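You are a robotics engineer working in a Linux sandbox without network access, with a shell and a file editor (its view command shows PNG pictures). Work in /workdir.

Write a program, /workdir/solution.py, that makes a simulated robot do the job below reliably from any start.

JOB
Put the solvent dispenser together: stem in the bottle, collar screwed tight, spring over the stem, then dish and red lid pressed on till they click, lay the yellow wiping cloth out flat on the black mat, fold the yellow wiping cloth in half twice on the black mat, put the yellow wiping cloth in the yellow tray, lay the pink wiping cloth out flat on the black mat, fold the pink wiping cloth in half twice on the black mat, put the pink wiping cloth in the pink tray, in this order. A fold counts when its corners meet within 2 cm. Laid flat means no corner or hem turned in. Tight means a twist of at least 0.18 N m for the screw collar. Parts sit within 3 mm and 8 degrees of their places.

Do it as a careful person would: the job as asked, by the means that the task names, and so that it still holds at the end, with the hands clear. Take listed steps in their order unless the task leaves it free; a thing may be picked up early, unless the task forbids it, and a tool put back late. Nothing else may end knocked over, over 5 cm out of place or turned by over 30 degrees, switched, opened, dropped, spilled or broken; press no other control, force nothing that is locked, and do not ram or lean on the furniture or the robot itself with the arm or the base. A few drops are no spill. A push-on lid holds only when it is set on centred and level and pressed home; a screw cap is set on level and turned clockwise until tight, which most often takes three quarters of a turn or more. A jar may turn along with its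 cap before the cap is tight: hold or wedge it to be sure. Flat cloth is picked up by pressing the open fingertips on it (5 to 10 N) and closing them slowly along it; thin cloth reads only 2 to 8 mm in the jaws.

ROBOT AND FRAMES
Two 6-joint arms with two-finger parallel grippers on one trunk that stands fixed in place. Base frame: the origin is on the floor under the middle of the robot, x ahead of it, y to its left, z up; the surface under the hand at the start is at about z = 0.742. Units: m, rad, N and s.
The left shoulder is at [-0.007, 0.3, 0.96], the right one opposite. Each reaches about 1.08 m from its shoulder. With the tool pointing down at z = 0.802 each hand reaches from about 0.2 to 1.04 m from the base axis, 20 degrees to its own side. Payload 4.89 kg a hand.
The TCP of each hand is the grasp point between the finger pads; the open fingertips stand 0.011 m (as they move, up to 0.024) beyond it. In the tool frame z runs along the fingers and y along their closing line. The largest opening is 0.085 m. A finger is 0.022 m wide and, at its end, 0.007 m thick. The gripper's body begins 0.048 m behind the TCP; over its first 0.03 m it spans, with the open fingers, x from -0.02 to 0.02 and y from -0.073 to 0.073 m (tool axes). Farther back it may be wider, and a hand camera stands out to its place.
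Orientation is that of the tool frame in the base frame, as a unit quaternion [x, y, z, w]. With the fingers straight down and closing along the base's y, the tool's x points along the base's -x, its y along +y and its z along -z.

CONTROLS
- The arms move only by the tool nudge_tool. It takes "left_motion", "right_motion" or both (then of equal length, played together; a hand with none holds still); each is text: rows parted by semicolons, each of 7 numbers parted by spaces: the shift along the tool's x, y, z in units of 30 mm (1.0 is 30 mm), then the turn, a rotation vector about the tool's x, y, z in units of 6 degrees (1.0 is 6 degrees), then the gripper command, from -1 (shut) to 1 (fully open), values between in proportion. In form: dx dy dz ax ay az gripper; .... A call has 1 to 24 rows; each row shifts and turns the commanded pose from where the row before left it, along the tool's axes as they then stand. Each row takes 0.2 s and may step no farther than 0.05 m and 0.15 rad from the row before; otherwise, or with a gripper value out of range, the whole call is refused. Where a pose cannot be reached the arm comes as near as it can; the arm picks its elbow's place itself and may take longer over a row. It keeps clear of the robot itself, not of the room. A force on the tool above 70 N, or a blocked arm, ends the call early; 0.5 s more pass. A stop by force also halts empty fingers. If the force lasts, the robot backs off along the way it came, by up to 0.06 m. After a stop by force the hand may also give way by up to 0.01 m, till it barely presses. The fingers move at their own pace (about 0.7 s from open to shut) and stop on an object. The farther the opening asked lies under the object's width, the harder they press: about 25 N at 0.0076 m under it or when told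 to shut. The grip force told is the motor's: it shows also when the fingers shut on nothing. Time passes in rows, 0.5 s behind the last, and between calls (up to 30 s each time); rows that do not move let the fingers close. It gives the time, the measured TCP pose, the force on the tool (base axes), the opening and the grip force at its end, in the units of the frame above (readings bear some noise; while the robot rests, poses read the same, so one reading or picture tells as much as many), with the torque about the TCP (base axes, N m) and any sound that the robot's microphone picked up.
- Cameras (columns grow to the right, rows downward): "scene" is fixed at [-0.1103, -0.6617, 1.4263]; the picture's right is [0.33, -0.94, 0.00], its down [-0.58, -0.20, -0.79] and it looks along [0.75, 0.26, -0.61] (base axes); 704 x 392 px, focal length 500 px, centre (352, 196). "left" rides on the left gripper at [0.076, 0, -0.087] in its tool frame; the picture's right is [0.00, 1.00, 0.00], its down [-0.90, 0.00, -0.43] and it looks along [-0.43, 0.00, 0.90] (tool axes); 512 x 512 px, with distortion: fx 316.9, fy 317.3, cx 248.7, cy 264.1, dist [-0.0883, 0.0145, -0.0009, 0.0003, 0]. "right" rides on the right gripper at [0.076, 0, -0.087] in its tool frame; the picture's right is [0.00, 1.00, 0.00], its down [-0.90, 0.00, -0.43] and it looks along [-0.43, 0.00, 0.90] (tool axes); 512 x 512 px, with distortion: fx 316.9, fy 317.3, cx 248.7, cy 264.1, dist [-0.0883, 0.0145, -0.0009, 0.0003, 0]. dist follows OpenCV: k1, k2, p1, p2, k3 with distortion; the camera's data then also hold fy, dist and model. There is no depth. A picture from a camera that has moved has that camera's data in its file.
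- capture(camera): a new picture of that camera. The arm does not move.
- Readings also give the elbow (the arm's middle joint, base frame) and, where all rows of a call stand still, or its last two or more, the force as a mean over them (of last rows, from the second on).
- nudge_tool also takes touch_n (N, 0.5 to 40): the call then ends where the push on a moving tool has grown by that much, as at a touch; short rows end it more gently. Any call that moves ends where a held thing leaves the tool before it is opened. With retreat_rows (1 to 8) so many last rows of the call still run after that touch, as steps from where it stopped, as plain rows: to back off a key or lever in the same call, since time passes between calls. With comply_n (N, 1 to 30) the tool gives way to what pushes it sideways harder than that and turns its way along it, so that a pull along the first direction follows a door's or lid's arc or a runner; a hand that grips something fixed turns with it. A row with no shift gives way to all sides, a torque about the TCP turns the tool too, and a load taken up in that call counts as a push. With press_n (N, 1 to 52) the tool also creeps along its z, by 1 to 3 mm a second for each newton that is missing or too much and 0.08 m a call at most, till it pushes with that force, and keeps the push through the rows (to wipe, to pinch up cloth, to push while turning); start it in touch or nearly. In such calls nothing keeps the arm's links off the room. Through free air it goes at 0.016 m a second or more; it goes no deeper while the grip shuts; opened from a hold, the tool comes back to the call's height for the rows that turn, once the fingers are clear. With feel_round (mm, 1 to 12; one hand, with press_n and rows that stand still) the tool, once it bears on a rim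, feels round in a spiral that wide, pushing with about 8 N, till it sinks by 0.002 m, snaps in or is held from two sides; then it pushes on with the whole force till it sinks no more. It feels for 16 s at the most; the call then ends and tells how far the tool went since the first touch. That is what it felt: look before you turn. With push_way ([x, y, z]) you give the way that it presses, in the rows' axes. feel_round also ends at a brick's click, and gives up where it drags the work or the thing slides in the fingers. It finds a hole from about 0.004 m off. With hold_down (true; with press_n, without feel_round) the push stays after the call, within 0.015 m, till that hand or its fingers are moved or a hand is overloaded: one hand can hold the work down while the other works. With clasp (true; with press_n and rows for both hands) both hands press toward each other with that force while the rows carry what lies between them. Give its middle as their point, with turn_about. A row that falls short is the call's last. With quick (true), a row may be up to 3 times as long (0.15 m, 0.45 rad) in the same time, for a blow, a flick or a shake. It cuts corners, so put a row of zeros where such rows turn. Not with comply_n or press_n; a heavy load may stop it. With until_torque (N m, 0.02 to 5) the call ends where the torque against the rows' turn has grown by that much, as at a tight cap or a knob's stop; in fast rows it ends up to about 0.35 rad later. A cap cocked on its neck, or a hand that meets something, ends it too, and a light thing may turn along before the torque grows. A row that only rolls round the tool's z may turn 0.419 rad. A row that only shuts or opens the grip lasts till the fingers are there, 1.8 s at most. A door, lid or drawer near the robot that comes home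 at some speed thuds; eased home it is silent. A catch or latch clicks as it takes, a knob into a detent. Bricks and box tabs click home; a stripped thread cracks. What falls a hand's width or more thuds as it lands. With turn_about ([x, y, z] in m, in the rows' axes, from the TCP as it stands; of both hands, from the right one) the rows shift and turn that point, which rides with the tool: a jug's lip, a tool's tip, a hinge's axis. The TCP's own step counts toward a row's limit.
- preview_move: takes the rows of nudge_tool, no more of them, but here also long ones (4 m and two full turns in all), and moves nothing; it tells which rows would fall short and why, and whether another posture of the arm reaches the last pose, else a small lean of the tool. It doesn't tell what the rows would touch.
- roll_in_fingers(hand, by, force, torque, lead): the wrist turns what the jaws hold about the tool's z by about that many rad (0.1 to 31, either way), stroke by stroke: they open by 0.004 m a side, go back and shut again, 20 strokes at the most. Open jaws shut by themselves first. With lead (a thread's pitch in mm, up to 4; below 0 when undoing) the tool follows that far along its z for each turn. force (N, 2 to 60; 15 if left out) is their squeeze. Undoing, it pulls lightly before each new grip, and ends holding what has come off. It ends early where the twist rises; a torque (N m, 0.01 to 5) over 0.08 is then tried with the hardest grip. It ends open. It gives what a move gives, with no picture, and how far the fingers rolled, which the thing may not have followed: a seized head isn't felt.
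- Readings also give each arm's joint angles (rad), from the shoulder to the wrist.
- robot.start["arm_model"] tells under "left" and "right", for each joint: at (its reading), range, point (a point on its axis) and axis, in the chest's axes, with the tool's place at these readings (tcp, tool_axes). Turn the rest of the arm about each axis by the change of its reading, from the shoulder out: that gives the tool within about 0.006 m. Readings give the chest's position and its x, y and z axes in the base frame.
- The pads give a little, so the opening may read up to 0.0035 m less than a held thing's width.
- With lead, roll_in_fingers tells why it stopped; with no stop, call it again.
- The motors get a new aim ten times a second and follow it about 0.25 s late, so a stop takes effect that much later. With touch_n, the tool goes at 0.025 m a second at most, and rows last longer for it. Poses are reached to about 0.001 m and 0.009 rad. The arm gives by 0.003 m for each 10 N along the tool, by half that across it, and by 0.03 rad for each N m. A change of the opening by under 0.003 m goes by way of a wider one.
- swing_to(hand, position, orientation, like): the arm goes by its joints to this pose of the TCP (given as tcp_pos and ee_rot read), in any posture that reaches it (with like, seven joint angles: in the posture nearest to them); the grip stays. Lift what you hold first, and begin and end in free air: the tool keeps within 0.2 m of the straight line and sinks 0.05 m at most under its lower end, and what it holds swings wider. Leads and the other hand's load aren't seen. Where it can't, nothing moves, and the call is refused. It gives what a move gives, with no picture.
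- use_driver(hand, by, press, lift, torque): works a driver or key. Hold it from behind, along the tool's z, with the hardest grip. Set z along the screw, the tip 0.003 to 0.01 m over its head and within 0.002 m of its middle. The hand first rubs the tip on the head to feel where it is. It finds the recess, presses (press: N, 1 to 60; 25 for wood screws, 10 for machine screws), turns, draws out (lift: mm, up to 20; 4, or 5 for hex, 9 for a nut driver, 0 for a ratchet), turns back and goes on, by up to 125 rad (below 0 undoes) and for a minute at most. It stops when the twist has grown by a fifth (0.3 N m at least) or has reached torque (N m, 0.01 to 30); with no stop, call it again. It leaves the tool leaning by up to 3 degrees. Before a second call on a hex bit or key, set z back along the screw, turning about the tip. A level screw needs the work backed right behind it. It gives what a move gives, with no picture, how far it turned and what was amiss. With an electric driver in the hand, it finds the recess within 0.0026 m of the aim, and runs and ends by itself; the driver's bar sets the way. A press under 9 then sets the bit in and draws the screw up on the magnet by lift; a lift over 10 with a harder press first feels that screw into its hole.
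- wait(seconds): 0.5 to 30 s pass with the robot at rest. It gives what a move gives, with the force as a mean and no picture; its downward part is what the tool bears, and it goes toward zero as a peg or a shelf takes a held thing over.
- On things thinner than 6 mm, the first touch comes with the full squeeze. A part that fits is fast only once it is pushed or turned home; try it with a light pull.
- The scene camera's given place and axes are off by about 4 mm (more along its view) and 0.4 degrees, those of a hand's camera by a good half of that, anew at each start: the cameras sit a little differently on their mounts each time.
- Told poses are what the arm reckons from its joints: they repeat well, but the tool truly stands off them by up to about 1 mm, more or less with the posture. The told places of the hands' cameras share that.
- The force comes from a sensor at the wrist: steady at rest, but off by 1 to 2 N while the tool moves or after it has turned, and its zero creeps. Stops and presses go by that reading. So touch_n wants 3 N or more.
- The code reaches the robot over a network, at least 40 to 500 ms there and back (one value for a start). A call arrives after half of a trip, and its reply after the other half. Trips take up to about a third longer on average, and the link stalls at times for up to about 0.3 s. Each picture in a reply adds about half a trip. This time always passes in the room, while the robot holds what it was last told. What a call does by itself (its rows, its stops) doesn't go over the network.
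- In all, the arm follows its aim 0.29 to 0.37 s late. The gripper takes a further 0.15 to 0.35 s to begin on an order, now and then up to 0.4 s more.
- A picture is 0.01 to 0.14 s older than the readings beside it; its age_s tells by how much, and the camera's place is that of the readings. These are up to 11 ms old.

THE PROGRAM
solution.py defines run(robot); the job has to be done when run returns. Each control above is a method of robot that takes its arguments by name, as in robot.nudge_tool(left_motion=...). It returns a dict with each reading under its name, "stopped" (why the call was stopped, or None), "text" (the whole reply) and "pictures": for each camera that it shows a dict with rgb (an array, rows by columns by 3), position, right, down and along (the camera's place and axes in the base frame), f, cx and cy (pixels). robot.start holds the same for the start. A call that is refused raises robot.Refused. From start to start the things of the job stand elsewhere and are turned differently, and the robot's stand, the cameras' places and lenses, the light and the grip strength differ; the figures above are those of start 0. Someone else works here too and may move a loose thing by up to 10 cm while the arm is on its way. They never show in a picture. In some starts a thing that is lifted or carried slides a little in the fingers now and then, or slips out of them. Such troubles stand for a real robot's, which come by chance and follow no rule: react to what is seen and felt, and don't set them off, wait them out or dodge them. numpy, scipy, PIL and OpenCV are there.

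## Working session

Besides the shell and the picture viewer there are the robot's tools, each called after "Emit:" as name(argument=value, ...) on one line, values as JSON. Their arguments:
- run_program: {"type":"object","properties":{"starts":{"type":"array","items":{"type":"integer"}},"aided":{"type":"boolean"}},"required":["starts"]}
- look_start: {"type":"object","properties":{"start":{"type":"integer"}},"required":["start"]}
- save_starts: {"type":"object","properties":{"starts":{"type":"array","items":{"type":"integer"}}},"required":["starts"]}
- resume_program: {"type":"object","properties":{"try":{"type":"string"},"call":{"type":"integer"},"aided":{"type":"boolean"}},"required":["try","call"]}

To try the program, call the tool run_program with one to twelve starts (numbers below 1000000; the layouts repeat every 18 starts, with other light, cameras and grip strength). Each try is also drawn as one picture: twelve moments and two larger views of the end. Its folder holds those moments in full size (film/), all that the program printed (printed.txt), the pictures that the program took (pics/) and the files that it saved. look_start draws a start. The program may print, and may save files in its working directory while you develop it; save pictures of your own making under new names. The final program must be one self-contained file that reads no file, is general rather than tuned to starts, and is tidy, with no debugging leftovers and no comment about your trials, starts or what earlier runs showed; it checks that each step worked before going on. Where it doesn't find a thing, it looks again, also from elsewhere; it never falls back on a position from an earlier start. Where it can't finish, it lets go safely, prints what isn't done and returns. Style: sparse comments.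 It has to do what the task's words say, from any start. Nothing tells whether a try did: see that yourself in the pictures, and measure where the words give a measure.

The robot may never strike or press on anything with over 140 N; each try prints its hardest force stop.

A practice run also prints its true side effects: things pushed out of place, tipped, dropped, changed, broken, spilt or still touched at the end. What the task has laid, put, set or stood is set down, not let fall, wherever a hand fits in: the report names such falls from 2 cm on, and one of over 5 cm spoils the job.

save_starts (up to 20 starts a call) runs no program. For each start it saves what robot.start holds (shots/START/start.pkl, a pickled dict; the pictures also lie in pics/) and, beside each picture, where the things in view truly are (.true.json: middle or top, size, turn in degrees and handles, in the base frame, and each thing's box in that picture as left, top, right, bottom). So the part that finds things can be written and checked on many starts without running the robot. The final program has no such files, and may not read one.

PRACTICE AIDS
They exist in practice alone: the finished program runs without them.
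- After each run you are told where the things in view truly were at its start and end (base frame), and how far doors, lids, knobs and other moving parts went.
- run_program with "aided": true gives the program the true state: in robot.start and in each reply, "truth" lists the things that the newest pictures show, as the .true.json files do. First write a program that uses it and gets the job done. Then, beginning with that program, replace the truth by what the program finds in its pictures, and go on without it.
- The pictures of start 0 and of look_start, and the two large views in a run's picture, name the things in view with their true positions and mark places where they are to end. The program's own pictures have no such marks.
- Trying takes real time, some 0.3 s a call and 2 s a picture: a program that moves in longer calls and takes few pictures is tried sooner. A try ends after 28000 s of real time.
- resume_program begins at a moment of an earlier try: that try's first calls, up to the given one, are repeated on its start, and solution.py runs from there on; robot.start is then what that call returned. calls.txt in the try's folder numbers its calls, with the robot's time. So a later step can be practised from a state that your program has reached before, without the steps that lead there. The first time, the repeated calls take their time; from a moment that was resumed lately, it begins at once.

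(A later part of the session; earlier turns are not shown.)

Emit:
run_program(starts=[1009,1010,1011,1012,1013,1014,1015,1016,1017,1018,1019,1020], aided=true)

```text
start 1009: the program ran to its end; ended at 968 s after 498 calls; force stops 0; side effects: none; picture: runs/032_start1009/film.png
truly, at the start (base frame, m): pump stem middle [0.771, -0.471, 0.751], turned 133.0 degrees; bronze spring middle [0.828, -0.275, 0.748], turned 158.0 degrees; screw collar middle [0.781, -0.147, 0.749], turned -117.0 degrees; steel dish middle [0.634, -0.402, 0.751], turned 28.0 degrees; red dust lid middle [0.896, -0.061, 0.748], turned 48.0 degrees; yellow wiping cloth middle [0.468, -0.056, 0.757], its own corners [[0.391, 0.037, 0.741], [0.408, -0.067, 0.741], [0.425, -0.113, 0.749], [0.597, -0.003, 0.741]], 33% lying open; black mat top [0.55, -0.335, 0.742], turned -90.0 degrees; yellow tray top [0.48, -0.623, 0.744], turned -98.0 degrees; pink wiping cloth middle [0.737, -0.014, 0.761], its own corners [[0.722, -0.013, 0.741], [0.788, -0.104, 0.754], [0.719, -0.009, 0.775], [0.736, 0.104, 0.741]], 28% lying open; pink tray top [0.699, -0.633, 0.744], turned -89.0 degrees; yellow tray middle [0.48, -0.623, 0.755], turned -98.0 degrees; brass thumb nut middle [0.495, 0.167, 0.748], turned -90.0 degrees; dispenser bottle middle [0.79, -0.335, 0.786], turned -90.0 degrees; brass thumb nut middle [0.557, 0.167, 0.748], turned -90.0 degrees; pink tray middle [0.699, -0.633, 0.755], turned -89.0 degrees; mist hood middle [0.495, 0.228, 0.765], turned -90.0 degrees
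truly, at the end (base frame, m): pump stem middle [0.791, -0.337, 0.807], turned -47.0 degrees; bronze spring middle [0.79, -0.337, 0.846], turned -108.0 degrees; screw collar middle [0.791, -0.337, 0.829], turned 174.0 degrees; steel dish middle [0.791, -0.337, 0.866], turned 29.0 degrees; red dust lid middle [0.791, -0.337, 0.871], turned 49.0 degrees; yellow wiping cloth middle [0.489, -0.619, 0.749], its own corners [[0.57, -0.574, 0.747], [0.567, -0.573, 0.746], [0.562, -0.575, 0.757], [0.562, -0.561, 0.758]], 26% lying open; black mat top [0.55, -0.335, 0.742], turned -90.0 degrees; yellow tray top [0.48, -0.623, 0.744], turned -98.0 degrees; pink wiping cloth middle [0.569, -0.333, 0.743], its own corners [[0.438, -0.193, 0.743], [0.434, -0.46, 0.752], [0.702, -0.474, 0.745], [0.707, -0.197, 0.747]], 99% lying open; pink tray top [0.699, -0.633, 0.744], turned -89.0 degrees; mist hood middle [0.495, 0.228, 0.765], turned -90.0 degrees; brass thumb nut middle [0.495, 0.167, 0.748], turned -90.0 degrees; mist hood middle [0.557, 0.228, 0.765], turned -90.0 degrees; brass thumb nut middle [0.557, 0.167, 0.748], turned -90.0 degrees; yellow tray middle [0.48, -0.623, 0.755], turned -98.0 degrees; pink tray middle [0.699, -0.633, 0.755], turned -89.0 degrees
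truly, parts that move: bottom left small parts cabinet drawer slides from 0 (shut) to 125 (open) mm: 0 at the start, 0 to 0 on the way, 0 at the end
Not done: the pink cloth, because there were too many attempts.

start 1010: the program ran to its end; ended at 983 s after 595 calls; force stops 0; side effects: none; picture: runs/032_start1010/film.png
truly, at the start (base frame, m): pump stem middle [0.82, -0.18, 0.751], turned -104.0 degrees; bronze spring middle [0.658, -0.367, 0.75], turned 87.0 degrees; screw collar middle [0.647, -0.287, 0.751], turned -83.0 degrees; steel dish middle [0.778, -0.498, 0.749], turned 168.0 degrees; red dust lid middle [0.89, -0.427, 0.748], turned -4.0 degrees; yellow wiping cloth middle [0.486, -0.091, 0.756], its own corners [[0.442, -0.006, 0.741], [0.424, -0.119, 0.741], [0.435, -0.161, 0.756], [0.616, -0.046, 0.741]], 34% lying open; black mat top [0.55, -0.385, 0.742], turned -90.0 degrees; yellow tray top [0.481, -0.678, 0.744], turned -96.0 degrees; pink wiping cloth middle [0.736, -0.08, 0.76], its own corners [[0.754, -0.104, 0.742], [0.727, -0.187, 0.764], [0.694, -0.107, 0.791], [0.793, 0.014, 0.741]], 27% lying open; pink tray top [0.729, -0.672, 0.744], turned -83.0 degrees; brass thumb nut middle [0.557, 0.117, 0.748], turned -90.0 degrees; brass thumb nut middle [0.495, 0.117, 0.748], turned -90.0 degrees; mist hood middle [0.557, 0.178, 0.765], turned -90.0 degrees; mist hood middle [0.495, 0.178, 0.765], turned -90.0 degrees; blue battery cell middle [0.7, 0.114, 0.753], turned -90.0 degrees; red link plug middle [0.62, 0.18, 0.752], turned -90.0 degrees
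truly, at the end (base frame, m): bronze spring middle [0.793, -0.386, 0.846], turned 86.0 degrees; screw collar middle [0.793, -0.385, 0.829], turned -50.0 degrees; steel dish middle [0.793, -0.385, 0.866], turned 169.0 degrees; red dust lid middle [0.793, -0.385, 0.871], turned -21.0 degrees; yellow wiping cloth middle [0.481, -0.672, 0.749], its own corners [[0.544, -0.62, 0.759], [0.55, -0.612, 0.747], [0.552, -0.61, 0.749], [0.545, -0.604, 0.75]], 26% lying open; black mat top [0.55, -0.385, 0.742], turned -90.0 degrees; yellow tray top [0.481, -0.678, 0.744], turned -96.0 degrees; pink wiping cloth middle [0.513, -0.372, 0.745], its own corners [[0.636, -0.23, 0.743], [0.385, -0.258, 0.743], [0.383, -0.513, 0.743], [0.651, -0.496, 0.749]], 91% lying open; pink tray top [0.729, -0.672, 0.744], turned -83.0 degrees; mist hood middle [0.495, 0.178, 0.765], turned -90.0 degrees; mist hood middle [0.495, 0.24, 0.765], turned -90.0 degrees; mist hood middle [0.557, 0.178, 0.765], turned -90.0 degrees; brass thumb nut middle [0.495, 0.117, 0.748], turned -90.0 degrees; mist hood middle [0.557, 0.24, 0.765], turned -90.0 degrees; brass thumb nut middle [0.557, 0.117, 0.748], turned -90.0 degrees; red link plug middle [0.62, 0.18, 0.752], turned -90.0 degrees
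Not done: the pink cloth, because there were too many attempts.

start 1011: the program ran to its end; ended at 969 s after 495 calls; force stops 0; side effects: none; picture: runs/032_start1011/film.png
truly, at the start (base frame, m): pump stem middle [0.771, -0.502, 0.752], turned 81.0 degrees; bronze spring middle [0.71, -0.506, 0.75], turned 70.0 degrees; screw collar middle [0.655, -0.493, 0.751], turned 49.0 degrees; steel dish middle [0.646, -0.382, 0.751], turned 22.0 degrees; red dust lid middle [0.771, -0.255, 0.748], turned 107.0 degrees; yellow wiping cloth middle [0.489, -0.129, 0.756], its own corners [[0.428, -0.043, 0.741], [0.426, -0.151, 0.741], [0.443, -0.199, 0.743], [0.617, -0.082, 0.741]], 34% lying open; black mat top [0.55, -0.435, 0.742], turned -90.0 degrees; yellow tray top [0.476, -0.723, 0.744], turned -96.0 degrees; pink wiping cloth middle [0.786, -0.132, 0.759], its own corners [[0.776, -0.133, 0.741], [0.78, -0.226, 0.767], [0.746, -0.143, 0.788], [0.847, -0.064, 0.741]], 29% lying open; pink tray top [0.702, -0.721, 0.744], turned -93.0 degrees; yellow tray middle [0.476, -0.723, 0.755], turned -96.0 degrees; mist hood middle [0.495, 0.128, 0.765], turned -90.0 degrees; brass thumb nut middle [0.495, 0.067, 0.748], turned -90.0 degrees; mist hood middle [0.557, 0.128, 0.765], turned -90.0 degrees; brass thumb nut middle [0.557, 0.067, 0.748], turned -90.0 degrees; mist hood middle [0.495, 0.19, 0.765], turned -90.0 degrees
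truly, at the end (base frame, m): bronze spring middle [0.792, -0.432, 0.846], turned 70.0 degrees; screw collar middle [0.793, -0.433, 0.829], turned -122.0 degrees; steel dish middle [0.793, -0.433, 0.866], turned 16.0 degrees; red dust lid middle [0.793, -0.433, 0.871], turned -176.0 degrees; yellow wiping cloth middle [0.472, -0.723, 0.749], its own corners [[0.538, -0.666, 0.755], [0.535, -0.663, 0.763], [0.545, -0.665, 0.746], [0.541, -0.667, 0.745]], 26% lying open; black mat top [0.55, -0.435, 0.742], turned -90.0 degrees; yellow tray top [0.476, -0.723, 0.744], turned -96.0 degrees; pink wiping cloth middle [0.569, -0.415, 0.744], its own corners [[0.708, -0.279, 0.743], [0.443, -0.288, 0.746], [0.436, -0.545, 0.743], [0.702, -0.546, 0.751]], 98% lying open; pink tray top [0.702, -0.721, 0.744], turned -93.0 degrees; yellow tray middle [0.476, -0.723, 0.755], turned -96.0 degrees; pink tray middle [0.702, -0.721, 0.755], turned -93.0 degrees
truly, parts that move: bottom left small parts cabinet drawer slides from 0 (shut) to 125 (open) mm: 0 at the start, 0 to 0 on the way, 0 at the end; third left small parts cabinet drawer slides from 0 (shut) to 125 (open) mm: 0 at the start, 0 to 0 on the way, 0 at the end; second left small parts cabinet drawer slides from 0 (shut) to 125 (open) mm: 0 at the start, 0 to 0 on the way, 0 at the end
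Not done: the pink cloth, because there were too many attempts.

start 1012: the program ran to its end; ended at 59 s after 41 calls; force stops 0; side effects: none; picture: runs/032_start1012/film.png
truly, at the start (base frame, m): pump stem middle [0.768, -0.37, 0.754], turned -179.0 degrees; bronze spring middle [0.719, -0.361, 0.75], turned 130.0 degrees; screw collar middle [0.637, -0.442, 0.751], turned -100.0 degrees; steel dish middle [0.887, -0.528, 0.749], turned 13.0 degrees; red dust lid middle [0.823, -0.197, 0.748], turned 14.0 degrees; yellow wiping cloth middle [0.468, -0.192, 0.756], its own corners [[0.394, -0.116, 0.741], [0.417, -0.226, 0.741], [0.43, -0.264, 0.757], [0.573, -0.108, 0.741]], 33% lying open; black mat top [0.55, -0.485, 0.742], turned -90.0 degrees; yellow tray top [0.485, -0.78, 0.744], turned -88.0 degrees; pink wiping cloth middle [0.743, -0.138, 0.76], its own corners [[0.732, -0.13, 0.741], [0.76, -0.225, 0.777], [0.708, -0.154, 0.793], [0.781, -0.042, 0.741]], 27% lying open; pink tray top [0.742, -0.774, 0.744], turned -82.0 degrees; brass thumb nut middle [0.557, 0.017, 0.748], turned -90.0 degrees; mist hood middle [0.557, 0.078, 0.765], turned -90.0 degrees; brass thumb nut middle [0.495, 0.017, 0.748], turned -90.0 degrees; mist hood middle [0.495, 0.078, 0.765], turned -90.0 degrees; red link plug middle [0.62, 0.08, 0.752], turned -90.0 degrees; blue battery cell middle [0.7, 0.014, 0.753], turned -90.0 degrees
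truly, at the end (base frame, m): pump stem middle [0.791, -0.485, 0.807], turned 60.0 degrees; bronze spring middle [0.719, -0.361, 0.75], turned 130.0 degrees; screw collar middle [0.637, -0.442, 0.751], turned -100.0 degrees; steel dish middle [0.887, -0.528, 0.749], turned 13.0 degrees; red dust lid middle [0.823, -0.197, 0.748], turned 14.0 degrees; yellow wiping cloth middle [0.468, -0.192, 0.756], its own corners [[0.394, -0.116, 0.741], [0.417, -0.226, 0.741], [0.43, -0.264, 0.757], [0.573, -0.108, 0.741]], 33% lying open; black mat top [0.55, -0.485, 0.742], turned -90.0 degrees; yellow tray top [0.485, -0.78, 0.744], turned -88.0 degrees; pink wiping cloth middle [0.743, -0.138, 0.76], its own corners [[0.732, -0.13, 0.741], [0.76, -0.225, 0.777], [0.708, -0.154, 0.793], [0.781, -0.042, 0.741]], 27% lying open; pink tray top [0.742, -0.774, 0.744], turned -82.0 degrees; mist hood middle [0.495, 0.14, 0.765], turned -90.0 degrees; mist hood middle [0.495, 0.078, 0.765], turned -90.0 degrees; mist hood middle [0.557, 0.14, 0.765], turned -90.0 degrees; mist hood middle [0.557, 0.078, 0.765], turned -90.0 degrees; brass thumb nut middle [0.495, 0.017, 0.748], turned -90.0 degrees; brass thumb nut middle [0.557, 0.017, 0.748], turned -90.0 degrees
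Not done: the dispenser, the yellow cloth, the pink cloth, because the stem does not go into the bottle.

start 1013: the program ran to its end; ended at 1047 s after 632 calls; force stops 0; side effects: none; picture: runs/032_start1013/film.png
truly, at the start (base frame, m): pump stem middle [0.905, -0.317, 0.751], turned 11.0 degrees; bronze spring middle [1.008, -0.359, 0.748], turned -126.0 degrees; screw collar middle [0.597, -0.391, 0.751], turned 171.0 degrees; steel dish middle [0.951, -0.497, 0.749], turned -122.0 degrees; red dust lid middle [0.87, -0.131, 0.748], turned 137.0 degrees; yellow wiping cloth middle [0.563, -0.063, 0.756], its own corners [[0.515, 0.022, 0.746], [0.502, -0.079, 0.741], [0.51, -0.123, 0.749], [0.693, -0.013, 0.741]], 34% lying open; black mat top [0.6, -0.335, 0.742], turned -90.0 degrees; yellow tray top [0.525, -0.622, 0.744], turned -96.0 degrees; pink wiping cloth middle [0.842, -0.015, 0.757], its own corners [[0.829, -0.018, 0.741], [0.852, -0.114, 0.756], [0.887, -0.076, 0.749], [0.899, 0.071, 0.741]], 35% lying open; pink tray top [0.753, -0.616, 0.744], turned -91.0 degrees; brass thumb nut middle [0.545, 0.167, 0.748], turned -90.0 degrees; brass thumb nut middle [0.607, 0.167, 0.748], turned -90.0 degrees; mist hood middle [0.545, 0.228, 0.765], turned -90.0 degrees; mist hood middle [0.607, 0.228, 0.765], turned -90.0 degrees; red link plug middle [0.67, 0.23, 0.752], turned -90.0 degrees; blue battery cell middle [0.75, 0.164, 0.753], turned -90.0 degrees
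truly, at the end (base frame, m): pump stem middle [0.843, -0.335, 0.807], turned 137.0 degrees; bronze spring middle [0.843, -0.336, 0.846], turned -127.0 degrees; screw collar middle [0.844, -0.335, 0.829], turned -150.0 degrees; steel dish middle [0.843, -0.335, 0.866], turned -123.0 degrees; red dust lid middle [0.843, -0.335, 0.871], turned -167.0 degrees; yellow wiping cloth middle [0.666, -0.315, 0.749], its own corners [[0.709, -0.139, 0.765], [0.542, -0.329, 0.743], [0.627, -0.471, 0.752], [0.567, -0.3, 0.745]], 46% lying open; black mat top [0.6, -0.335, 0.742], turned -90.0 degrees; yellow tray top [0.525, -0.623, 0.744], turned -96.0 degrees; pink wiping cloth middle [0.842, -0.015, 0.757], its own corners [[0.829, -0.018, 0.741], [0.852, -0.114, 0.756], [0.887, -0.076, 0.749], [0.899, 0.071, 0.741]], 35% lying open; pink tray top [0.753, -0.616, 0.744], turned -91.0 degrees; yellow tray middle [0.525, -0.623, 0.755], turned -96.0 degrees; second left small parts cabinet drawer middle [0.205, -0.942, 1.075], slid to 0.0 (shut 0.0, open 0.125); third left small parts cabinet drawer middle [0.205, -0.942, 1.002], slid to 0.0 (shut 0.0, open 0.125); bottom left small parts cabinet drawer middle [0.205, -0.942, 0.929], slid to 0.0 (shut 0.0, open 0.125); pink tray middle [0.753, -0.616, 0.755], turned -91.0 degrees; bare battery cell middle [0.108, -0.899, 1.065], turned 180.0 degrees
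truly, parts that move: second left small parts cabinet drawer slides from 0 (shut) to 125 (open) mm: 0 at the start, 0 to 0 on the way, 0 at the end; third left small parts cabinet drawer slides from 0 (shut) to 125 (open) mm: 0 at the start, 0 to 0 on the way, 0 at the end; bottom left small parts cabinet drawer slides from 0 (shut) to 125 (open) mm: 0 at the start, 0 to 0 on the way, 0 at the end
Not done: the yellow cloth, the pink cloth, because there were too many attempts.

start 1014: the program ran to its end; ended at 1006 s after 561 calls; force stops 0; side effects: none; picture: runs/032_start1014/film.png
truly, at the start (base frame, m): pump stem middle [0.936, -0.264, 0.751], turned -98.0 degrees; bronze spring middle [0.628, -0.438, 0.75], turned -20.0 degrees; screw collar middle [0.825, -0.437, 0.749], turned 67.0 degrees; steel dish middle [0.937, -0.518, 0.749], turned 45.0 degrees; red dust lid middle [0.697, -0.155, 0.75], turned -55.0 degrees; yellow wiping cloth middle [0.55, -0.03, 0.758], its own corners [[0.464, 0.059, 0.741], [0.479, -0.054, 0.741], [0.494, -0.077, 0.765], [0.677, 0.015, 0.741]], 32% lying open; black mat top [0.6, -0.335, 0.742], turned -90.0 degrees; yellow tray top [0.517, -0.625, 0.744], turned -92.0 degrees; pink wiping cloth middle [0.781, 0.009, 0.76], its own corners [[0.787, 0.011, 0.741], [0.768, -0.086, 0.769], [0.735, 0.013, 0.797], [0.843, 0.09, 0.741]], 27% lying open; pink tray top [0.779, -0.626, 0.744], turned -81.0 degrees; yellow tray middle [0.517, -0.625, 0.755], turned -92.0 degrees; brass thumb nut middle [0.545, 0.167, 0.748], turned -90.0 degrees; brass thumb nut middle [0.607, 0.167, 0.748], turned -90.0 degrees; mist hood middle [0.545, 0.228, 0.765], turned -90.0 degrees; mist hood middle [0.607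, 0.228, 0.765], turned -90.0 degrees; pink tray middle [0.779, -0.626, 0.755], turned -81.0 degrees
truly, at the end (base frame, m): pump stem middle [0.842, -0.336, 0.807], turned -7.0 degrees; bronze spring middle [0.843, -0.335, 0.846], turned -16.0 degrees; screw collar middle [0.842, -0.336, 0.829], turned -52.0 degrees; steel dish middle [0.842, -0.336, 0.866], turned 45.0 degrees; red dust lid middle [0.842, -0.336, 0.871], turned -50.0 degrees; yellow wiping cloth middle [0.641, -0.302, 0.749], its own corners [[0.573, -0.309, 0.747], [0.694, -0.119, 0.741], [0.496, -0.297, 0.759], [0.615, -0.458, 0.755]], 59% lying open; black mat top [0.6, -0.335, 0.742], turned -90.0 degrees; yellow tray top [0.517, -0.625, 0.744], turned -92.0 degrees; pink wiping cloth middle [0.781, 0.009, 0.76], its own corners [[0.787, 0.011, 0.741], [0.768, -0.086, 0.769], [0.735, 0.013, 0.797], [0.843, 0.09, 0.741]], 27% lying open; pink tray top [0.779, -0.626, 0.744], turned -81.0 degrees; mist hood middle [0.545, 0.228, 0.765], turned -90.0 degrees; brass thumb nut middle [0.545, 0.167, 0.748], turned -90.0 degrees; mist hood middle [0.545, 0.29, 0.765], turned -90.0 degrees; mist hood middle [0.607, 0.228, 0.765], turned -90.0 degrees; brass thumb nut middle [0.607, 0.167, 0.748], turned -90.0 degrees; mist hood middle [0.607, 0.29, 0.765], turned -90.0 degrees
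Not done: the yellow cloth, the pink cloth, because there were too many attempts.

start 1015: the program ran to its end; ended at 225 s after 118 calls; force stops 0; side effects: none; picture: runs/032_start1015/film.png
truly, at the start (base frame, m): pump stem middle [0.819, -0.176, 0.751], turned -89.0 degrees; bronze spring middle [0.937, -0.271, 0.748], turned -88.0 degrees; screw collar middle [0.836, -0.568, 0.749], turned -179.0 degrees; steel dish middle [0.587, -0.328, 0.751], turned -18.0 degrees; red dust lid middle [0.935, -0.39, 0.748], turned 40.0 degrees; yellow wiping cloth middle [0.448, -0.085, 0.755], its own corners [[0.398, 0.0, 0.742], [0.382, -0.102, 0.741], [0.391, -0.149, 0.75], [0.576, -0.036, 0.741]], 34% lying open; black mat top [0.55, -0.385, 0.742], turned -90.0 degrees; yellow tray top [0.466, -0.68, 0.744], turned -90.0 degrees; pink wiping cloth middle [0.708, -0.101, 0.761], its own corners [[0.684, -0.092, 0.741], [0.714, -0.183, 0.764], [0.733, -0.14, 0.775], [0.756, 0.001, 0.741]], 27% lying open; pink tray top [0.697, -0.685, 0.744], turned -86.0 degrees; brass thumb nut middle [0.557, 0.117, 0.748], turned -90.0 degrees; brass thumb nut middle [0.495, 0.117, 0.748], turned -90.0 degrees; mist hood middle [0.557, 0.178, 0.765], turned -90.0 degrees; mist hood middle [0.495, 0.178, 0.765], turned -90.0 degrees; blue battery cell middle [0.7, 0.114, 0.753], turned -90.0 degrees; red link plug middle [0.62, 0.18, 0.752], turned -90.0 degrees
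truly, at the end (base frame, m): pump stem middle [0.798, -0.387, 0.807], turned 74.0 degrees; bronze spring middle [0.937, -0.271, 0.748], turned -88.0 degrees; screw collar middle [0.797, -0.387, 0.829], turned 136.0 degrees; steel dish middle [0.587, -0.328, 0.751], turned -18.0 degrees; red dust lid middle [0.935, -0.39, 0.748], turned 40.0 degrees; yellow wiping cloth middle [0.448, -0.085, 0.755], its own corners [[0.398, 0.0, 0.742], [0.382, -0.102, 0.741], [0.391, -0.149, 0.75], [0.576, -0.036, 0.741]], 34% lying open; black mat top [0.55, -0.385, 0.742], turned -90.0 degrees; yellow tray top [0.466, -0.68, 0.744], turned -90.0 degrees; pink wiping cloth middle [0.708, -0.101, 0.761], its own corners [[0.684, -0.092, 0.741], [0.714, -0.183, 0.764], [0.733, -0.14, 0.775], [0.756, 0.001, 0.741]], 27% lying open; pink tray top [0.697, -0.685, 0.744], turned -86.0 degrees; mist hood middle [0.495, 0.178, 0.765], turned -90.0 degrees; mist hood middle [0.495, 0.24, 0.765], turned -90.0 degrees; mist hood middle [0.557, 0.178, 0.765], turned -90.0 degrees; brass thumb nut middle [0.495, 0.117, 0.748], turned -90.0 degrees; mist hood middle [0.557, 0.24, 0.765], turned -90.0 degrees; brass thumb nut middle [0.557, 0.117, 0.748], turned -90.0 degrees
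Not done: the dispenser, the yellow cloth, the pink cloth, because the collar could not be screwed tight.

start 1016: the program ran to its end; ended at 965 s after 564 calls; force stops 0; side effects: none; picture: runs/032_start1016/film.png
truly, at the start (base frame, m): pump stem middle [0.902, -0.174, 0.751], turned -162.0 degrees; bronze spring middle [0.681, -0.325, 0.75], turned -69.0 degrees; screw collar middle [0.7, -0.475, 0.751], turned 87.0 degrees; steel dish middle [0.664, -0.397, 0.751], turned 22.0 degrees; red dust lid middle [0.99, -0.41, 0.748], turned 31.0 degrees; yellow wiping cloth middle [0.563, -0.063, 0.756], its own corners [[0.515, 0.022, 0.746], [0.502, -0.079, 0.741], [0.51, -0.123, 0.749], [0.693, -0.013, 0.741]], 34% lying open; black mat top [0.6, -0.335, 0.742], turned -90.0 degrees; yellow tray top [0.53, -0.643, 0.744], turned -90.0 degrees; pink wiping cloth middle [0.793, -0.013, 0.762], its own corners [[0.778, -0.011, 0.741], [0.822, -0.096, 0.767], [0.77, -0.019, 0.795], [0.824, 0.082, 0.741]], 24% lying open; pink tray top [0.776, -0.631, 0.744], turned -94.0 degrees; yellow tray middle [0.53, -0.643, 0.755], turned -90.0 degrees; brass thumb nut middle [0.545, 0.167, 0.748], turned -90.0 degrees; brass thumb nut middle [0.607, 0.167, 0.748], turned -90.0 degrees; mist hood middle [0.545, 0.228, 0.765], turned -90.0 degrees; mist hood middle [0.607, 0.228, 0.765], turned -90.0 degrees; red link plug middle [0.67, 0.23, 0.752], turned -90.0 degrees
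truly, at the end (base frame, m): pump stem middle [0.843, -0.332, 0.807], turned -11.0 degrees; bronze spring middle [0.844, -0.331, 0.846], turned -69.0 degrees; screw collar middle [0.843, -0.331, 0.829], turned -45.0 degrees; steel dish middle [0.843, -0.332, 0.866], turned 22.0 degrees; red dust lid middle [0.843, -0.332, 0.871], turned 35.0 degrees; yellow wiping cloth middle [0.536, -0.637, 0.749], its own corners [[0.606, -0.578, 0.754], [0.603, -0.58, 0.745], [0.604, -0.577, 0.747], [0.609, -0.577, 0.747]], 26% lying open; black mat top [0.6, -0.335, 0.742], turned -90.0 degrees; yellow tray top [0.53, -0.643, 0.744], turned -90.0 degrees; pink wiping cloth middle [0.619, -0.329, 0.745], its own corners [[0.76, -0.195, 0.743], [0.726, -0.422, 0.751], [0.483, -0.45, 0.743], [0.491, -0.197, 0.743]], 92% lying open; pink tray top [0.776, -0.631, 0.744], turned -94.0 degrees; yellow tray middle [0.53, -0.643, 0.755], turned -90.0 degrees; second left small parts cabinet drawer middle [0.206, -0.942, 1.075], slid to 0.0 (shut 0.0, open 0.125); third left small parts cabinet drawer middle [0.206, -0.942, 1.002], slid to 0.0 (shut 0.0, open 0.125); bottom left small parts cabinet drawer middle [0.206, -0.942, 0.929], slid to 0.0 (shut 0.0, open 0.125); pink tray middle [0.776, -0.631, 0.755], turned -94.0 degrees; bare battery cell middle [0.109, -0.898, 1.065], turned -180.0 degrees
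truly, parts that move: bottom left small parts cabinet drawer slides from 0 (shut) to 125 (open) mm: 0 at the start, 0 to 0 on the way, 0 at the end; third left small parts cabinet drawer slides from 0 (shut) to 125 (open) mm: 0 at the start, 0 to 0 on the way, 0 at the end; second left small parts cabinet drawer slides from 0 (shut) to 125 (open) mm: 0 at the start, 0 to 0 on the way, 0 at the end
Not done: the pink cloth, because there were too many attempts.

start 1017: the program ran to its end; ended at 1084 s after 511 calls; force stops 0; side effects: none; picture: runs/032_start1017/film.png
truly, at the start (base frame, m): pump stem middle [0.755, -0.258, 0.752], turned -43.0 degrees; bronze spring middle [0.899, -0.166, 0.748], turned -139.0 degrees; screw collar middle [0.897, -0.518, 0.749], turned 4.0 degrees; steel dish middle [0.959, -0.31, 0.749], turned -174.0 degrees; red dust lid middle [0.711, -0.496, 0.75], turned 67.0 degrees; yellow wiping cloth middle [0.502, -0.092, 0.757], its own corners [[0.443, -0.008, 0.741], [0.44, -0.117, 0.741], [0.451, -0.162, 0.741], [0.629, -0.039, 0.741]], 33% lying open; black mat top [0.6, -0.385, 0.742], turned -90.0 degrees; yellow tray top [0.529, -0.673, 0.744], turned -88.0 degrees; pink wiping cloth middle [0.78, -0.055, 0.76], its own corners [[0.782, -0.056, 0.741], [0.773, -0.139, 0.761], [0.761, -0.094, 0.81], [0.81, 0.056, 0.741]], 28% lying open; pink tray top [0.751, -0.675, 0.744], turned -82.0 degrees; brass thumb nut middle [0.545, 0.117, 0.748], turned -90.0 degrees; brass thumb nut middle [0.607, 0.117, 0.748], turned -90.0 degrees; mist hood middle [0.545, 0.178, 0.765], turned -90.0 degrees; mist hood middle [0.607, 0.178, 0.765], turned -90.0 degrees; red link plug middle [0.67, 0.18,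 0.752], turned -90.0 degrees; blue battery cell middle [0.75, 0.114, 0.753], turned -90.0 degrees
truly, at the end (base frame, m): bronze spring middle [0.843, -0.385, 0.846], turned -138.0 degrees; screw collar middle [0.844, -0.385, 0.829], turned -113.0 degrees; steel dish middle [0.845, -0.385, 0.866], turned -174.0 degrees; red dust lid middle [0.845, -0.385, 0.871], turned 68.0 degrees; yellow wiping cloth middle [0.675, -0.352, 0.753], its own corners [[0.6, -0.324, 0.743], [0.653, -0.281, 0.743], [0.631, -0.466, 0.748], [0.625, -0.468, 0.743]], 33% lying open; black mat top [0.6, -0.385, 0.742], turned -90.0 degrees; yellow tray top [0.529, -0.673, 0.744], turned -88.0 degrees; pink wiping cloth middle [0.78, -0.055, 0.76], its own corners [[0.782, -0.056, 0.741], [0.773, -0.139, 0.761], [0.761, -0.094, 0.81], [0.81, 0.056, 0.741]], 28% lying open; pink tray top [0.751, -0.675, 0.744], turned -82.0 degrees; yellow tray middle [0.529, -0.673, 0.755], turned -88.0 degrees; pink tray middle [0.751, -0.675, 0.755], turned -82.0 degrees; second left small parts cabinet drawer middle [0.206, -0.992, 1.075], slid to 0.0 (shut 0.0, open 0.125); third left small parts cabinet drawer middle [0.206, -0.992, 1.002], slid to 0.0 (shut 0.0, open 0.125); bottom left small parts cabinet drawer middle [0.206, -0.992, 0.929], slid to 0.0 (shut 0.0, open 0.125)
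truly, parts that move: second left small parts cabinet drawer slides from 0 (shut) to 125 (open) mm: 0 at the start, 0 to 0 on the way, 0 at the end; third left small parts cabinet drawer slides from 0 (shut) to 125 (open) mm: 0 at the start, 0 to 0 on the way, 0 at the end; bottom left small parts cabinet drawer slides from 0 (shut) to 125 (open) mm: 0 at the start, 0 to 0 on the way, 0 at the end
Not done: the yellow cloth, the pink cloth, because there were too many attempts.

start 1018: the program ran to its end; ended at 960 s after 523 calls; force stops 0; side effects: none; picture: runs/032_start1018/film.png
truly, at the start (base frame, m): pump stem middle [0.966, -0.236, 0.751], turned -5.0 degrees; bronze spring middle [0.997, -0.45, 0.748], turned -9.0 degrees; screw collar middle [0.945, -0.2, 0.749], turned 54.0 degrees; steel dish middle [0.884, -0.457, 0.749], turned -89.0 degrees; red dust lid middle [0.709, -0.404, 0.75], turned 123.0 degrees; yellow wiping cloth middle [0.512, -0.038, 0.755], its own corners [[0.474, 0.043, 0.746], [0.449, -0.056, 0.741], [0.458, -0.102, 0.746], [0.631, -0.005, 0.741]], 32% lying open; black mat top [0.6, -0.335, 0.742], turned -90.0 degrees; yellow tray top [0.535, -0.625, 0.744], turned -90.0 degrees; pink wiping cloth middle [0.814, 0.007, 0.757], its own corners [[0.823, -0.005, 0.741], [0.804, -0.101, 0.759], [0.785, 0.021, 0.788], [0.859, 0.104, 0.741]], 30% lying open; pink tray top [0.765, -0.632, 0.744], turned -90.0 degrees; brass thumb nut middle [0.545, 0.167, 0.748], turned -90.0 degrees; brass thumb nut middle [0.607, 0.167, 0.748], turned -90.0 degrees; mist hood middle [0.545, 0.228, 0.765], turned -90.0 degrees; mist hood middle [0.607, 0.228, 0.765], turned -90.0 degrees; yellow tray middle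 [0.535, -0.625, 0.755], turned -90.0 degrees; red link plug middle [0.67, 0.23, 0.752], turned -90.0 degrees
truly, at the end (base frame, m): pump stem middle [0.84, -0.334, 0.807], turned 0.0 degrees; bronze spring middle [0.841, -0.333, 0.846], turned -12.0 degrees; screw collar middle [0.841, -0.334, 0.829], turned -52.0 degrees; steel dish middle [0.84, -0.334, 0.866], turned -88.0 degrees; red dust lid middle [0.84, -0.334, 0.871], turned 124.0 degrees; yellow wiping cloth middle [0.533, -0.618, 0.748], its own corners [[0.592, -0.547, 0.745], [0.594, -0.545, 0.751], [0.592, -0.546, 0.752], [0.595, -0.561, 0.75]], 26% lying open; black mat top [0.6, -0.335, 0.742], turned -90.0 degrees; yellow tray top [0.535, -0.625, 0.744], turned -90.0 degrees; pink wiping cloth middle [0.763, -0.629, 0.749], its own corners [[0.819, -0.56, 0.748], [0.819, -0.563, 0.746], [0.82, -0.564, 0.758], [0.818, -0.553, 0.748]], 26% lying open; pink tray top [0.765, -0.632, 0.744], turned -90.0 degrees; yellow tray middle [0.535, -0.625, 0.755], turned -90.0 degrees; second left small parts cabinet drawer middle [0.206, -0.942, 1.075], slid to 0.0 (shut 0.0, open 0.125); third left small parts cabinet drawer middle [0.206, -0.942, 1.002], slid to 0.0 (shut 0.0, open 0.125); bottom left small parts cabinet drawer middle [0.206, -0.942, 0.929], slid to 0.0 (shut 0.0, open 0.125); pink tray middle [0.765, -0.632, 0.755], turned -90.0 degrees; bare battery cell middle [0.109, -0.898, 1.065], turned -180.0 degrees
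truly, parts that move: bottom left small parts cabinet drawer slides from 0 (shut) to 125 (open) mm: 0 at the start, 0 to 0 on the way, 0 at the end; third left small parts cabinet drawer slides from 0 (shut) to 125 (open) mm: 0 at the start, 0 to 0 on the way, 0 at the end; second left small parts cabinet drawer slides from 0 (shut) to 125 (open) mm: 0 at the start, 0 to 0 on the way, 0 at the end

start 1019: the program ran to its end; ended at 958 s after 534 calls; force stops 0; side effects: none; picture: runs/032_start1019/film.png
truly, at the start (base frame, m): pump stem middle [0.758, -0.508, 0.753], turned -168.0 degrees; bronze spring middle [0.851, -0.278, 0.748], turned 150.0 degrees; screw collar middle [0.928, -0.56, 0.749], turned 165.0 degrees; steel dish middle [0.947, -0.248, 0.749], turned -103.0 degrees; red dust lid middle [0.977, -0.449, 0.748], turned 175.0 degrees; yellow wiping cloth middle [0.564, -0.16, 0.755], its own corners [[0.463, -0.084, 0.741], [0.506, -0.182, 0.741], [0.521, -0.227, 0.751], [0.687, -0.096, 0.741]], 34% lying open; black mat top [0.65, -0.435, 0.742], turned -90.0 degrees; yellow tray top [0.571, -0.727, 0.744], turned -92.0 degrees; pink wiping cloth middle [0.832, -0.161, 0.757], its own corners [[0.818, -0.157, 0.741], [0.846, -0.251, 0.779], [0.805, -0.128, 0.757], [0.862, -0.065, 0.741]], 27% lying open; pink tray top [0.851, -0.736, 0.744], turned -89.0 degrees; mist hood middle [0.595, 0.128, 0.765], turned -90.0 degrees; brass thumb nut middle [0.595, 0.067, 0.748], turned -90.0 degrees; mist hood middle [0.595, 0.19, 0.765], turned -90.0 degrees; mist hood middle [0.657, 0.128, 0.765], turned -90.0 degrees; brass thumb nut middle [0.657, 0.067, 0.748], turned -90.0 degrees; mist hood middle [0.657, 0.19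, 0.765], turned -90.0 degrees
truly, at the end (base frame, m): bronze spring middle [0.89, -0.437, 0.846], turned -135.0 degrees; screw collar middle [0.891, -0.436, 0.829], turned 49.0 degrees; steel dish middle [0.891, -0.436, 0.866], turned -102.0 degrees; red dust lid middle [0.891, -0.436, 0.871], turned 40.0 degrees; yellow wiping cloth middle [0.567, -0.722, 0.748], its own corners [[0.625, -0.65, 0.75], [0.626, -0.654, 0.748], [0.623, -0.656, 0.753], [0.625, -0.649, 0.752]], 26% lying open; black mat top [0.65, -0.435, 0.742], turned -90.0 degrees; yellow tray top [0.571, -0.727, 0.744], turned -92.0 degrees; pink wiping cloth middle [0.851, -0.731, 0.749], its own corners [[0.909, -0.655, 0.757], [0.916, -0.665, 0.748], [0.915, -0.663, 0.745], [0.893, -0.674, 0.751]], 26% lying open; pink tray top [0.851, -0.736, 0.744], turned -89.0 degrees; yellow tray middle [0.571, -0.727, 0.755], turned -92.0 degrees; second left small parts cabinet drawer middle [0.256, -1.042, 1.075], slid to 0.0 (shut 0.0, open 0.125); third left small parts cabinet drawer middle [0.256, -1.042, 1.002], slid to 0.0 (shut 0.0, open 0.125); bottom left small parts cabinet drawer middle [0.256, -1.042, 0.929], slid to 0.0 (shut 0.0, open 0.125)
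truly, parts that move: bottom left small parts cabinet drawer slides from 0 (shut) to 125 (open) mm: 0 at the start, 0 to 0 on the way, 0 at the end; third left small parts cabinet drawer slides from 0 (shut) to 125 (open) mm: 0 at the start, 0 to 0 on the way, 0 at the end; second left small parts cabinet drawer slides from 0 (shut) to 125 (open) mm: 0 at the start, 0 to 0 on the way, 0 at the end

start 1020: the program ran to its end; ended at 822 s after 461 calls; force stops 0; side effects: none; picture: runs/032_start1020/film.png
truly, at the start (base frame, m): pump stem middle [0.806, -0.478, 0.751], turned 121.0 degrees; bronze spring middle [0.92, -0.534, 0.748], turned 40.0 degrees; screw collar middle [0.628, -0.343, 0.751], turned -56.0 degrees; steel dish middle [0.612, -0.486, 0.751], turned -76.0 degrees; red dust lid middle [0.712, -0.364, 0.75], turned -106.0 degrees; yellow wiping cloth middle [0.459, -0.08, 0.754], its own corners [[0.452, 0.01, 0.741], [0.397, -0.068, 0.741], [0.378, -0.126, 0.741], [0.603, -0.094, 0.741]], 37% lying open; black mat top [0.55, -0.385, 0.742], turned -90.0 degrees; yellow tray top [0.484, -0.671, 0.744], turned -86.0 degrees; pink wiping cloth middle [0.749, -0.081, 0.758], its own corners [[0.754, -0.092, 0.741], [0.725, -0.173, 0.778], [0.752, -0.132, 0.781], [0.82, -0.001, 0.741]], 29% lying open; pink tray top [0.753, -0.684, 0.744], turned -84.0 degrees; brass thumb nut middle [0.557, 0.117, 0.748], turned -90.0 degrees; mist hood middle [0.557, 0.178, 0.765], turned -90.0 degrees; brass thumb nut middle [0.495, 0.117, 0.748], turned -90.0 degrees; mist hood middle [0.495, 0.178, 0.765], turned -90.0 degrees; blue battery cell middle [0.7, 0.114, 0.753], turned -90.0 degrees; red link plug middle [0.62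, 0.18, 0.752], turned -90.0 degrees
truly, at the end (base frame, m): pump stem middle [0.795, -0.388, 0.807], turned -50.0 degrees; bronze spring middle [0.795, -0.388, 0.846], turned 41.0 degrees; screw collar middle [0.796, -0.388, 0.829], turned -166.0 degrees; steel dish middle [0.795, -0.388, 0.866], turned -77.0 degrees; red dust lid middle [0.795, -0.388, 0.871], turned -106.0 degrees; yellow wiping cloth middle [0.484, -0.666, 0.749], its own corners [[0.528, -0.609, 0.769], [0.531, -0.615, 0.76], [0.548, -0.593, 0.747], [0.543, -0.591, 0.747]], 26% lying open; black mat top [0.55, -0.385, 0.742], turned -90.0 degrees; yellow tray top [0.484, -0.671, 0.744], turned -86.0 degrees; pink wiping cloth middle [0.752, -0.676, 0.749], its own corners [[0.805, -0.6, 0.745], [0.807, -0.6, 0.747], [0.801, -0.594, 0.748], [0.799, -0.611, 0.751]], 26% lying open; pink tray top [0.753, -0.684, 0.744], turned -84.0 degrees; mist hood middle [0.495, 0.178, 0.765], turned -90.0 degrees; mist hood middle [0.495, 0.24, 0.765], turned -90.0 degrees; mist hood middle [0.557, 0.178, 0.765], turned -90.0 degrees; brass thumb nut middle [0.495, 0.117, 0.748], turned -90.0 degrees; mist hood middle [0.557, 0.24, 0.765], turned -90.0 degrees; brass thumb nut middle [0.557, 0.117, 0.748], turned -90.0 degrees
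```

```bash
cd /workdir; python3 story.py 032
```

```text
start1009 [DISPENSER DONE 215.8]
    (.33) PICK lA rQ (.5) RELAY miss (.51) RELAY miss (.51) PICK lA rQ (.75) RELAY (.9) unroll (1.0) F1 sc3.7 F2 mat 22/23 sc8.7 tray 15/19 [CLOTH DONE yellow 567.3]
    (.28) PICK lA rQ (.54) RELAY (.95) unroll (.98) RELAY (.91) unroll (.99) RELAY (.93) unroll (.99) RELAY (.95) unroll (.99) PICK lA rQ (.62) RELAY (.87) unroll (.99) !!there were too many attempts 952.5!! !!there were too many attempts 962.5!!
start1010 [DISPENSER DONE 232.2]
    (.34) PICK lA rQ (.56) RELAY (.91) unroll (.98) RELAY (.96) F1 sc4.0 F2 mat 42/54 sc8.6 tray 16/18 [CLOTH DONE yellow 459.6]
    (.27) PICK lA rQ (.54) RELAY (.94) unroll (.99) F1 sc4.0 F2 !!orners of the pink cloth do not meet 629.5!! (.27) PICK lA rA lA rQ (.38) PICK lA rA lA rQ (.67) RELAY (.92) unroll (.96) RUB (.93) RELAY (.91) !!there were too many attempts 970.8!! !!there were too many attempts 978.3!!
start1011 LOST stem [DISPENSER DONE 260.8]
    (.34) PICK lA rQ (.44) PICK lA rA lA rQ (.58) RELAY (.95) unroll (1.0) RELAY (.92) unroll (1.0) F1 sc13.5 F2 mat 17/24 sc4.3 tray 10/20 [CLOTH DONE yellow 692.6]
    (.29) PICK lA rQ (.64) RELAY (.9) unroll (.92) RELAY (.91) unroll (.96) RELAY (.91) unroll (.99) RELAY (.91) unroll (.98) !!there were too many attempts 955.6!! !!there were too many attempts 964.6!!
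start1012 !!the stem does not go into the bottle 51.5!!
start1013 [DISPENSER DONE 207.9]
    (.34) PICK lA rQ (.48) RELAY (.49) PICK lA rQ (.51) PICK lA rQ (.37) PICK lA rQ (.25) PICK lA rQ- rQ (.31) PICK lA rQ (.59) PICK lA rQ (.36) PICK lA rQ (.39) PICK lA rQ (.35) PICK lA rQ- rQ (.46) !!there were too many attempts 1035.0!! !!there were too many attempts 1042.6!!
start1014 [DISPENSER DONE 207.6]
    (.32) PICK lA rQ- rQ (.41) PICK lA- lA rQ (.58) RELAY (.95) unroll (.98) RUB (.94) RELAY (.89) unroll (.99) RUB (.96) RELAY (.9) unroll (.98) RUB (.95) RELAY (.93) unroll (.99) PICK lA rQ (.58) RELAY (.93) unroll (.97) RUB (.92) RELAY (.88) unroll (.99) F1 sc2.4 BEHIND F1 !!ners of the yellow cloth do not meet 818.7!! (.49) PICK lA rA lA rQ- rQ (.59) !!there were too many attempts 993.7!! !!there were too many attempts 1001.7!!
start1015 !!he collar could not be screwed tight 214.7!!
start1016 [DISPENSER DONE 179.0]
    (.34) PICK lA rQ (.62) RELAY (.87) unroll (.98) F1 sc4.9 F2 mat 22/23 sc4.9 tray 7/10 [CLOTH DONE yellow 376.7]
    (.24) PICK lA- lA rA lA rQ (.58) RELAY (.91) unroll (.97) RELAY (.94) unroll (.98) RELAY (.9) unroll (.99) RELAY (.91) unroll (.99) PICK lA rQ- rQ (.54) RELAY (.49) RELAY (.49) PICK lA rQ (.61) RELAY (.84) unroll (.96) RUB (.92) !!there were too many attempts 954.4!! !!there were too many attempts 961.5!!
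start1017 [DISPENSER DONE 232.0]
    (.33) PICK lA rQ (.38) PICK lA rQ (.53) RELAY !!w cloth was not carried to its place 457.5!! (.25) PICK lA rQ (.62) PICK lA rQ (.52) RELAY miss (.52) RELAY (.88) unroll (.98) RELAY (.91) unroll (.98) RELAY (.93) unroll (.98) F1 sc2.9 BEHIND F1 !!ners of the yellow cloth do not meet 884.9!! (.48) PICK lA rA lA rQ (.33) !!there were too many attempts 1068.7!! !!there were too many attempts 1078.6!!
start1018 [DISPENSER DONE 199.1]
    (.32) PICK lA rQ (.33) PICK lA rQ (.63) PICK lA rQ (.61) RELAY (.96) unroll (.98) F1 sc5.1 F2 mat 7/8 sc9.4 tray 16/16 [CLOTH DONE yellow 576.9]
    (.3) PICK lA rQ (.54) RELAY (.66) RELAY (.63) PICK lA rQ (.66) RELAY (.94) unroll (.97) RELAY (.94) unroll (.99) F1 sc5.1 F2 mat 15/19 sc9.0 tray 11/15 [CLOTH DONE pink 953.6]
   
start1019 [DISPENSER DONE 183.9]
    (.34) PICK lA rQ (.4) PICK lA rQ (.56) RELAY (.97) unroll (.98) F1 sc6.0 F2 mat 9/11 sc4.4 tray 7/7 [CLOTH DONE yellow 480.9]
    (.27) PICK lA rQ (.38) PICK lA rQ (.67) RELAY (.97) F1 !!orners of the pink cloth do not meet 693.8!! (.52) PICK lA rQ (.53) RELAY miss (.52) RELAY (.99) unroll (1.0) F1 sc6.4 F2 mat 28/28 sc9.9 tray 25/26 [CLOTH DONE pink 950.7]
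   
start1020 [DISPENSER DONE 198.1]
    (.37) PICK lA rQ (.38) PICK lA rQ (.56) RELAY (.8) unroll (.91) RELAY (.92) unroll (1.0) F1 sc2.7 F2 mat 42/47 sc2.7 tray 28/34 [CLOTH DONE yellow 519.8]
    (.29) PICK lA rQ (.59) RELAY (.93) unroll (.98) RELAY (.95) unroll (1.0) RELAY (.89) unroll (1.0) F1 sc3.4 F2 mat 16/16 sc7.6 tray 17/17 [CLOTH DONE pink 815.5]
   
```

```bash
cd /workdir
cat runs/032_start1012/log.txt | cut -c1-260; tail -22 runs/032_start1012/trace.txt | cut -c1-250
```

```text
mat [0.547, -0.4834, 0.742]
wall 0.444
calib [0.7899, -0.4841, 0.0, 0.0015, 0.0018] [0.0, -0.0001, -0.0001, 0.0001, -0.0004, 0.0001, 0.0005, -0.0]
picked stem 25.0 [0.7664, -0.3161, 0.7726] yaw 1.58 F [0.2, 0.3, 0.2] Tz 0.01 gap 0.012  
inhand stem [0.043, -0.0, 0.0375] 89
aim [] [0.7894, -0.4842, 0.832] 0.6676
inhand stem [0.0429, -0.0006, 0.0373] 7
stem in 34.7 [0.7749, -0.4845, 0.9442] yaw -0.00 F [0.5, 0.3, 0.5] Tz -0.03 gap 0.012 STOP the force on the tool chang 
seat [0.775, -0.4842, 0.8604]
aim [] [0.7895, -0.4837, 0.832] 0.6533
inhand stem [0.0428, 0.0001, 0.0366] 7
stem in 42.5 [0.7752, -0.4843, 0.9442] yaw -0.00 F [0.6, 0.0, 1.6] Tz -0.01 gap 0.012 STOP the force on the tool chang 
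seat [0.7751, -0.4837, 0.8604]
aim [] [0.7893, -0.484, 0.832] 0.6561
inhand stem [0.0436, -0.0, 0.037] 9
stem in 50.4 [0.7745, -0.484, 0.9439] yaw -0.01 F [1.0, 0.1, 0.2] Tz -0.01 gap 0.012 STOP the force on the tool chang 
seat [0.7749, -0.484, 0.8604]
FAILED the stem does not go into the bottle 51.5
17.9 r n2 [0.7942, -0.4097, 0.9248] [1.5, -0.01, -0.0] F [1.1, 1.2, 2.3] Tz -0.03 gap 0.0853 0.1   
19.3 r n2 [0.7663, -0.3667, 0.8951] [1.6, 0.0, -0.0] F [1.0, 1.4, 2.6] Tz -0.02 gap 0.0853 0.0   
21.6 r n6 [0.7663, -0.315, 0.8035] [1.59, -0.38, 0.0] F [1.0, 2.2, 2.5] Tz -0.02 gap 0.0357 0.0   
23.5 r n4 [0.7663, -0.3161, 0.7726] [1.58, -0.39, -0.0] F [-0.2, 0.2, 0.3] Tz 0.02 gap 0.0357 0.0 {'touch_n': 8}  
25.0 r n1 [0.7664, -0.3161, 0.7726] [1.58, -0.38, -0.0] F [0.2, 0.3, 0.2] Tz 0.01 gap 0.012 37.1   
26.7 r n4 [0.7666, -0.3161, 0.9142] [1.58, -0.38, -0.0] F [-0.4, 0.5, -1.0] Tz 0.02 gap 0.012 37.3   
30.0 r n13 [0.8256, -0.4841, 0.9355] [0.0, 0.0, -0.0] F [-1.4, -1.7, -2.5] Tz -0.04 gap 0.012 36.4   
32.6 r n8 [0.774, -0.4837, 0.9658] [0.0, 1.05, 0.01] F [-1.6, -2.6, -2.3] Tz 0.32 gap 0.012 36.6   
34.7 r n14 [0.7749, -0.4845, 0.9442] [-0.0, 1.05, 0.0] F [0.5, 0.3, 0.5] Tz -0.03 gap 0.012 36.6 {'touch_n': 5}  the force on the tool changed by as much as  
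35.6 r n1 [0.7745, -0.4842, 0.9699] [0.0, 1.04, -0.0] F [0.1, 0.2, -0.7] Tz -0.04 gap 0.012 37.4   
37.9 r n8 [0.8249, -0.4835, 0.9355] [0.0, -0.0, -0.0] F [0.6, 1.0, 0.2] Tz -0.04 gap 0.012 37.0   
40.4 r n8 [0.7746, -0.4841, 0.9653] [-0.0, 1.05, 0.0] F [0.2, 0.3, -0.2] Tz -0.04 gap 0.012 36.3   
42.5 r n14 [0.7752, -0.4843, 0.9442] [-0.0, 1.05, 0.0] F [0.6, 0.0, 1.6] Tz -0.01 gap 0.012 36.9 {'touch_n': 5}  the force on the tool changed by as much as  
43.4 r n1 [0.7747, -0.4834, 0.9696] [0.0, 1.05, 0.0] F [0.4, -0.4, -0.7] Tz 0.03 gap 0.012 37.0   
45.7 r n8 [0.8251, -0.4844, 0.9356] [0.0, -0.0, -0.0] F [0.6, 0.4, 0.3] Tz -0.02 gap 0.012 36.2   
48.2 r n8 [0.7746, -0.4839, 0.9662] [-0.01, 1.05, 0.0] F [-0.2, -0.2, -0.5] Tz 0.04 gap 0.012 36.1   
50.4 r n14 [0.7745, -0.484, 0.9439] [-0.01, 1.05, 0.0] F [1.0, 0.1, 0.2] Tz -0.01 gap 0.012 37.4 {'touch_n': 5}  the force on the tool changed by as much as  
51.5 r n1 [0.7749, -0.4838, 0.9704] [0.0, 1.05, 0.0] F [0.4, 0.2, -0.5] Tz -0.04 gap 0.012 37.1   
52.4 l n1 [0.36, 0.2499, 1.0501] [0.0, 0.0, 0.0] F [0.9, 0.1, 1.0] Tz 0.01 gap 0.0853 0.0   
55.1 l n10 [0.4497, 0.1504, 0.9993] [-1.11, 0.3, 0.0] F [0.2, 1.5, -1.2] Tz -0.17 gap 0.0853 0.1   
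56.5 r n1 [0.775, -0.484, 0.9702] [0.01, 1.05, 0.0] F [0.7, 0.6, -0.5] Tz -0.1 gap 0.0424 0.1   
59.1 r n9 [0.4988, -0.6987, 1.051] [-0.0, 0.0, 0.0] F [1.4, 1.5, 0.4] Tz -0.05 gap 0.0848 0.0   
```

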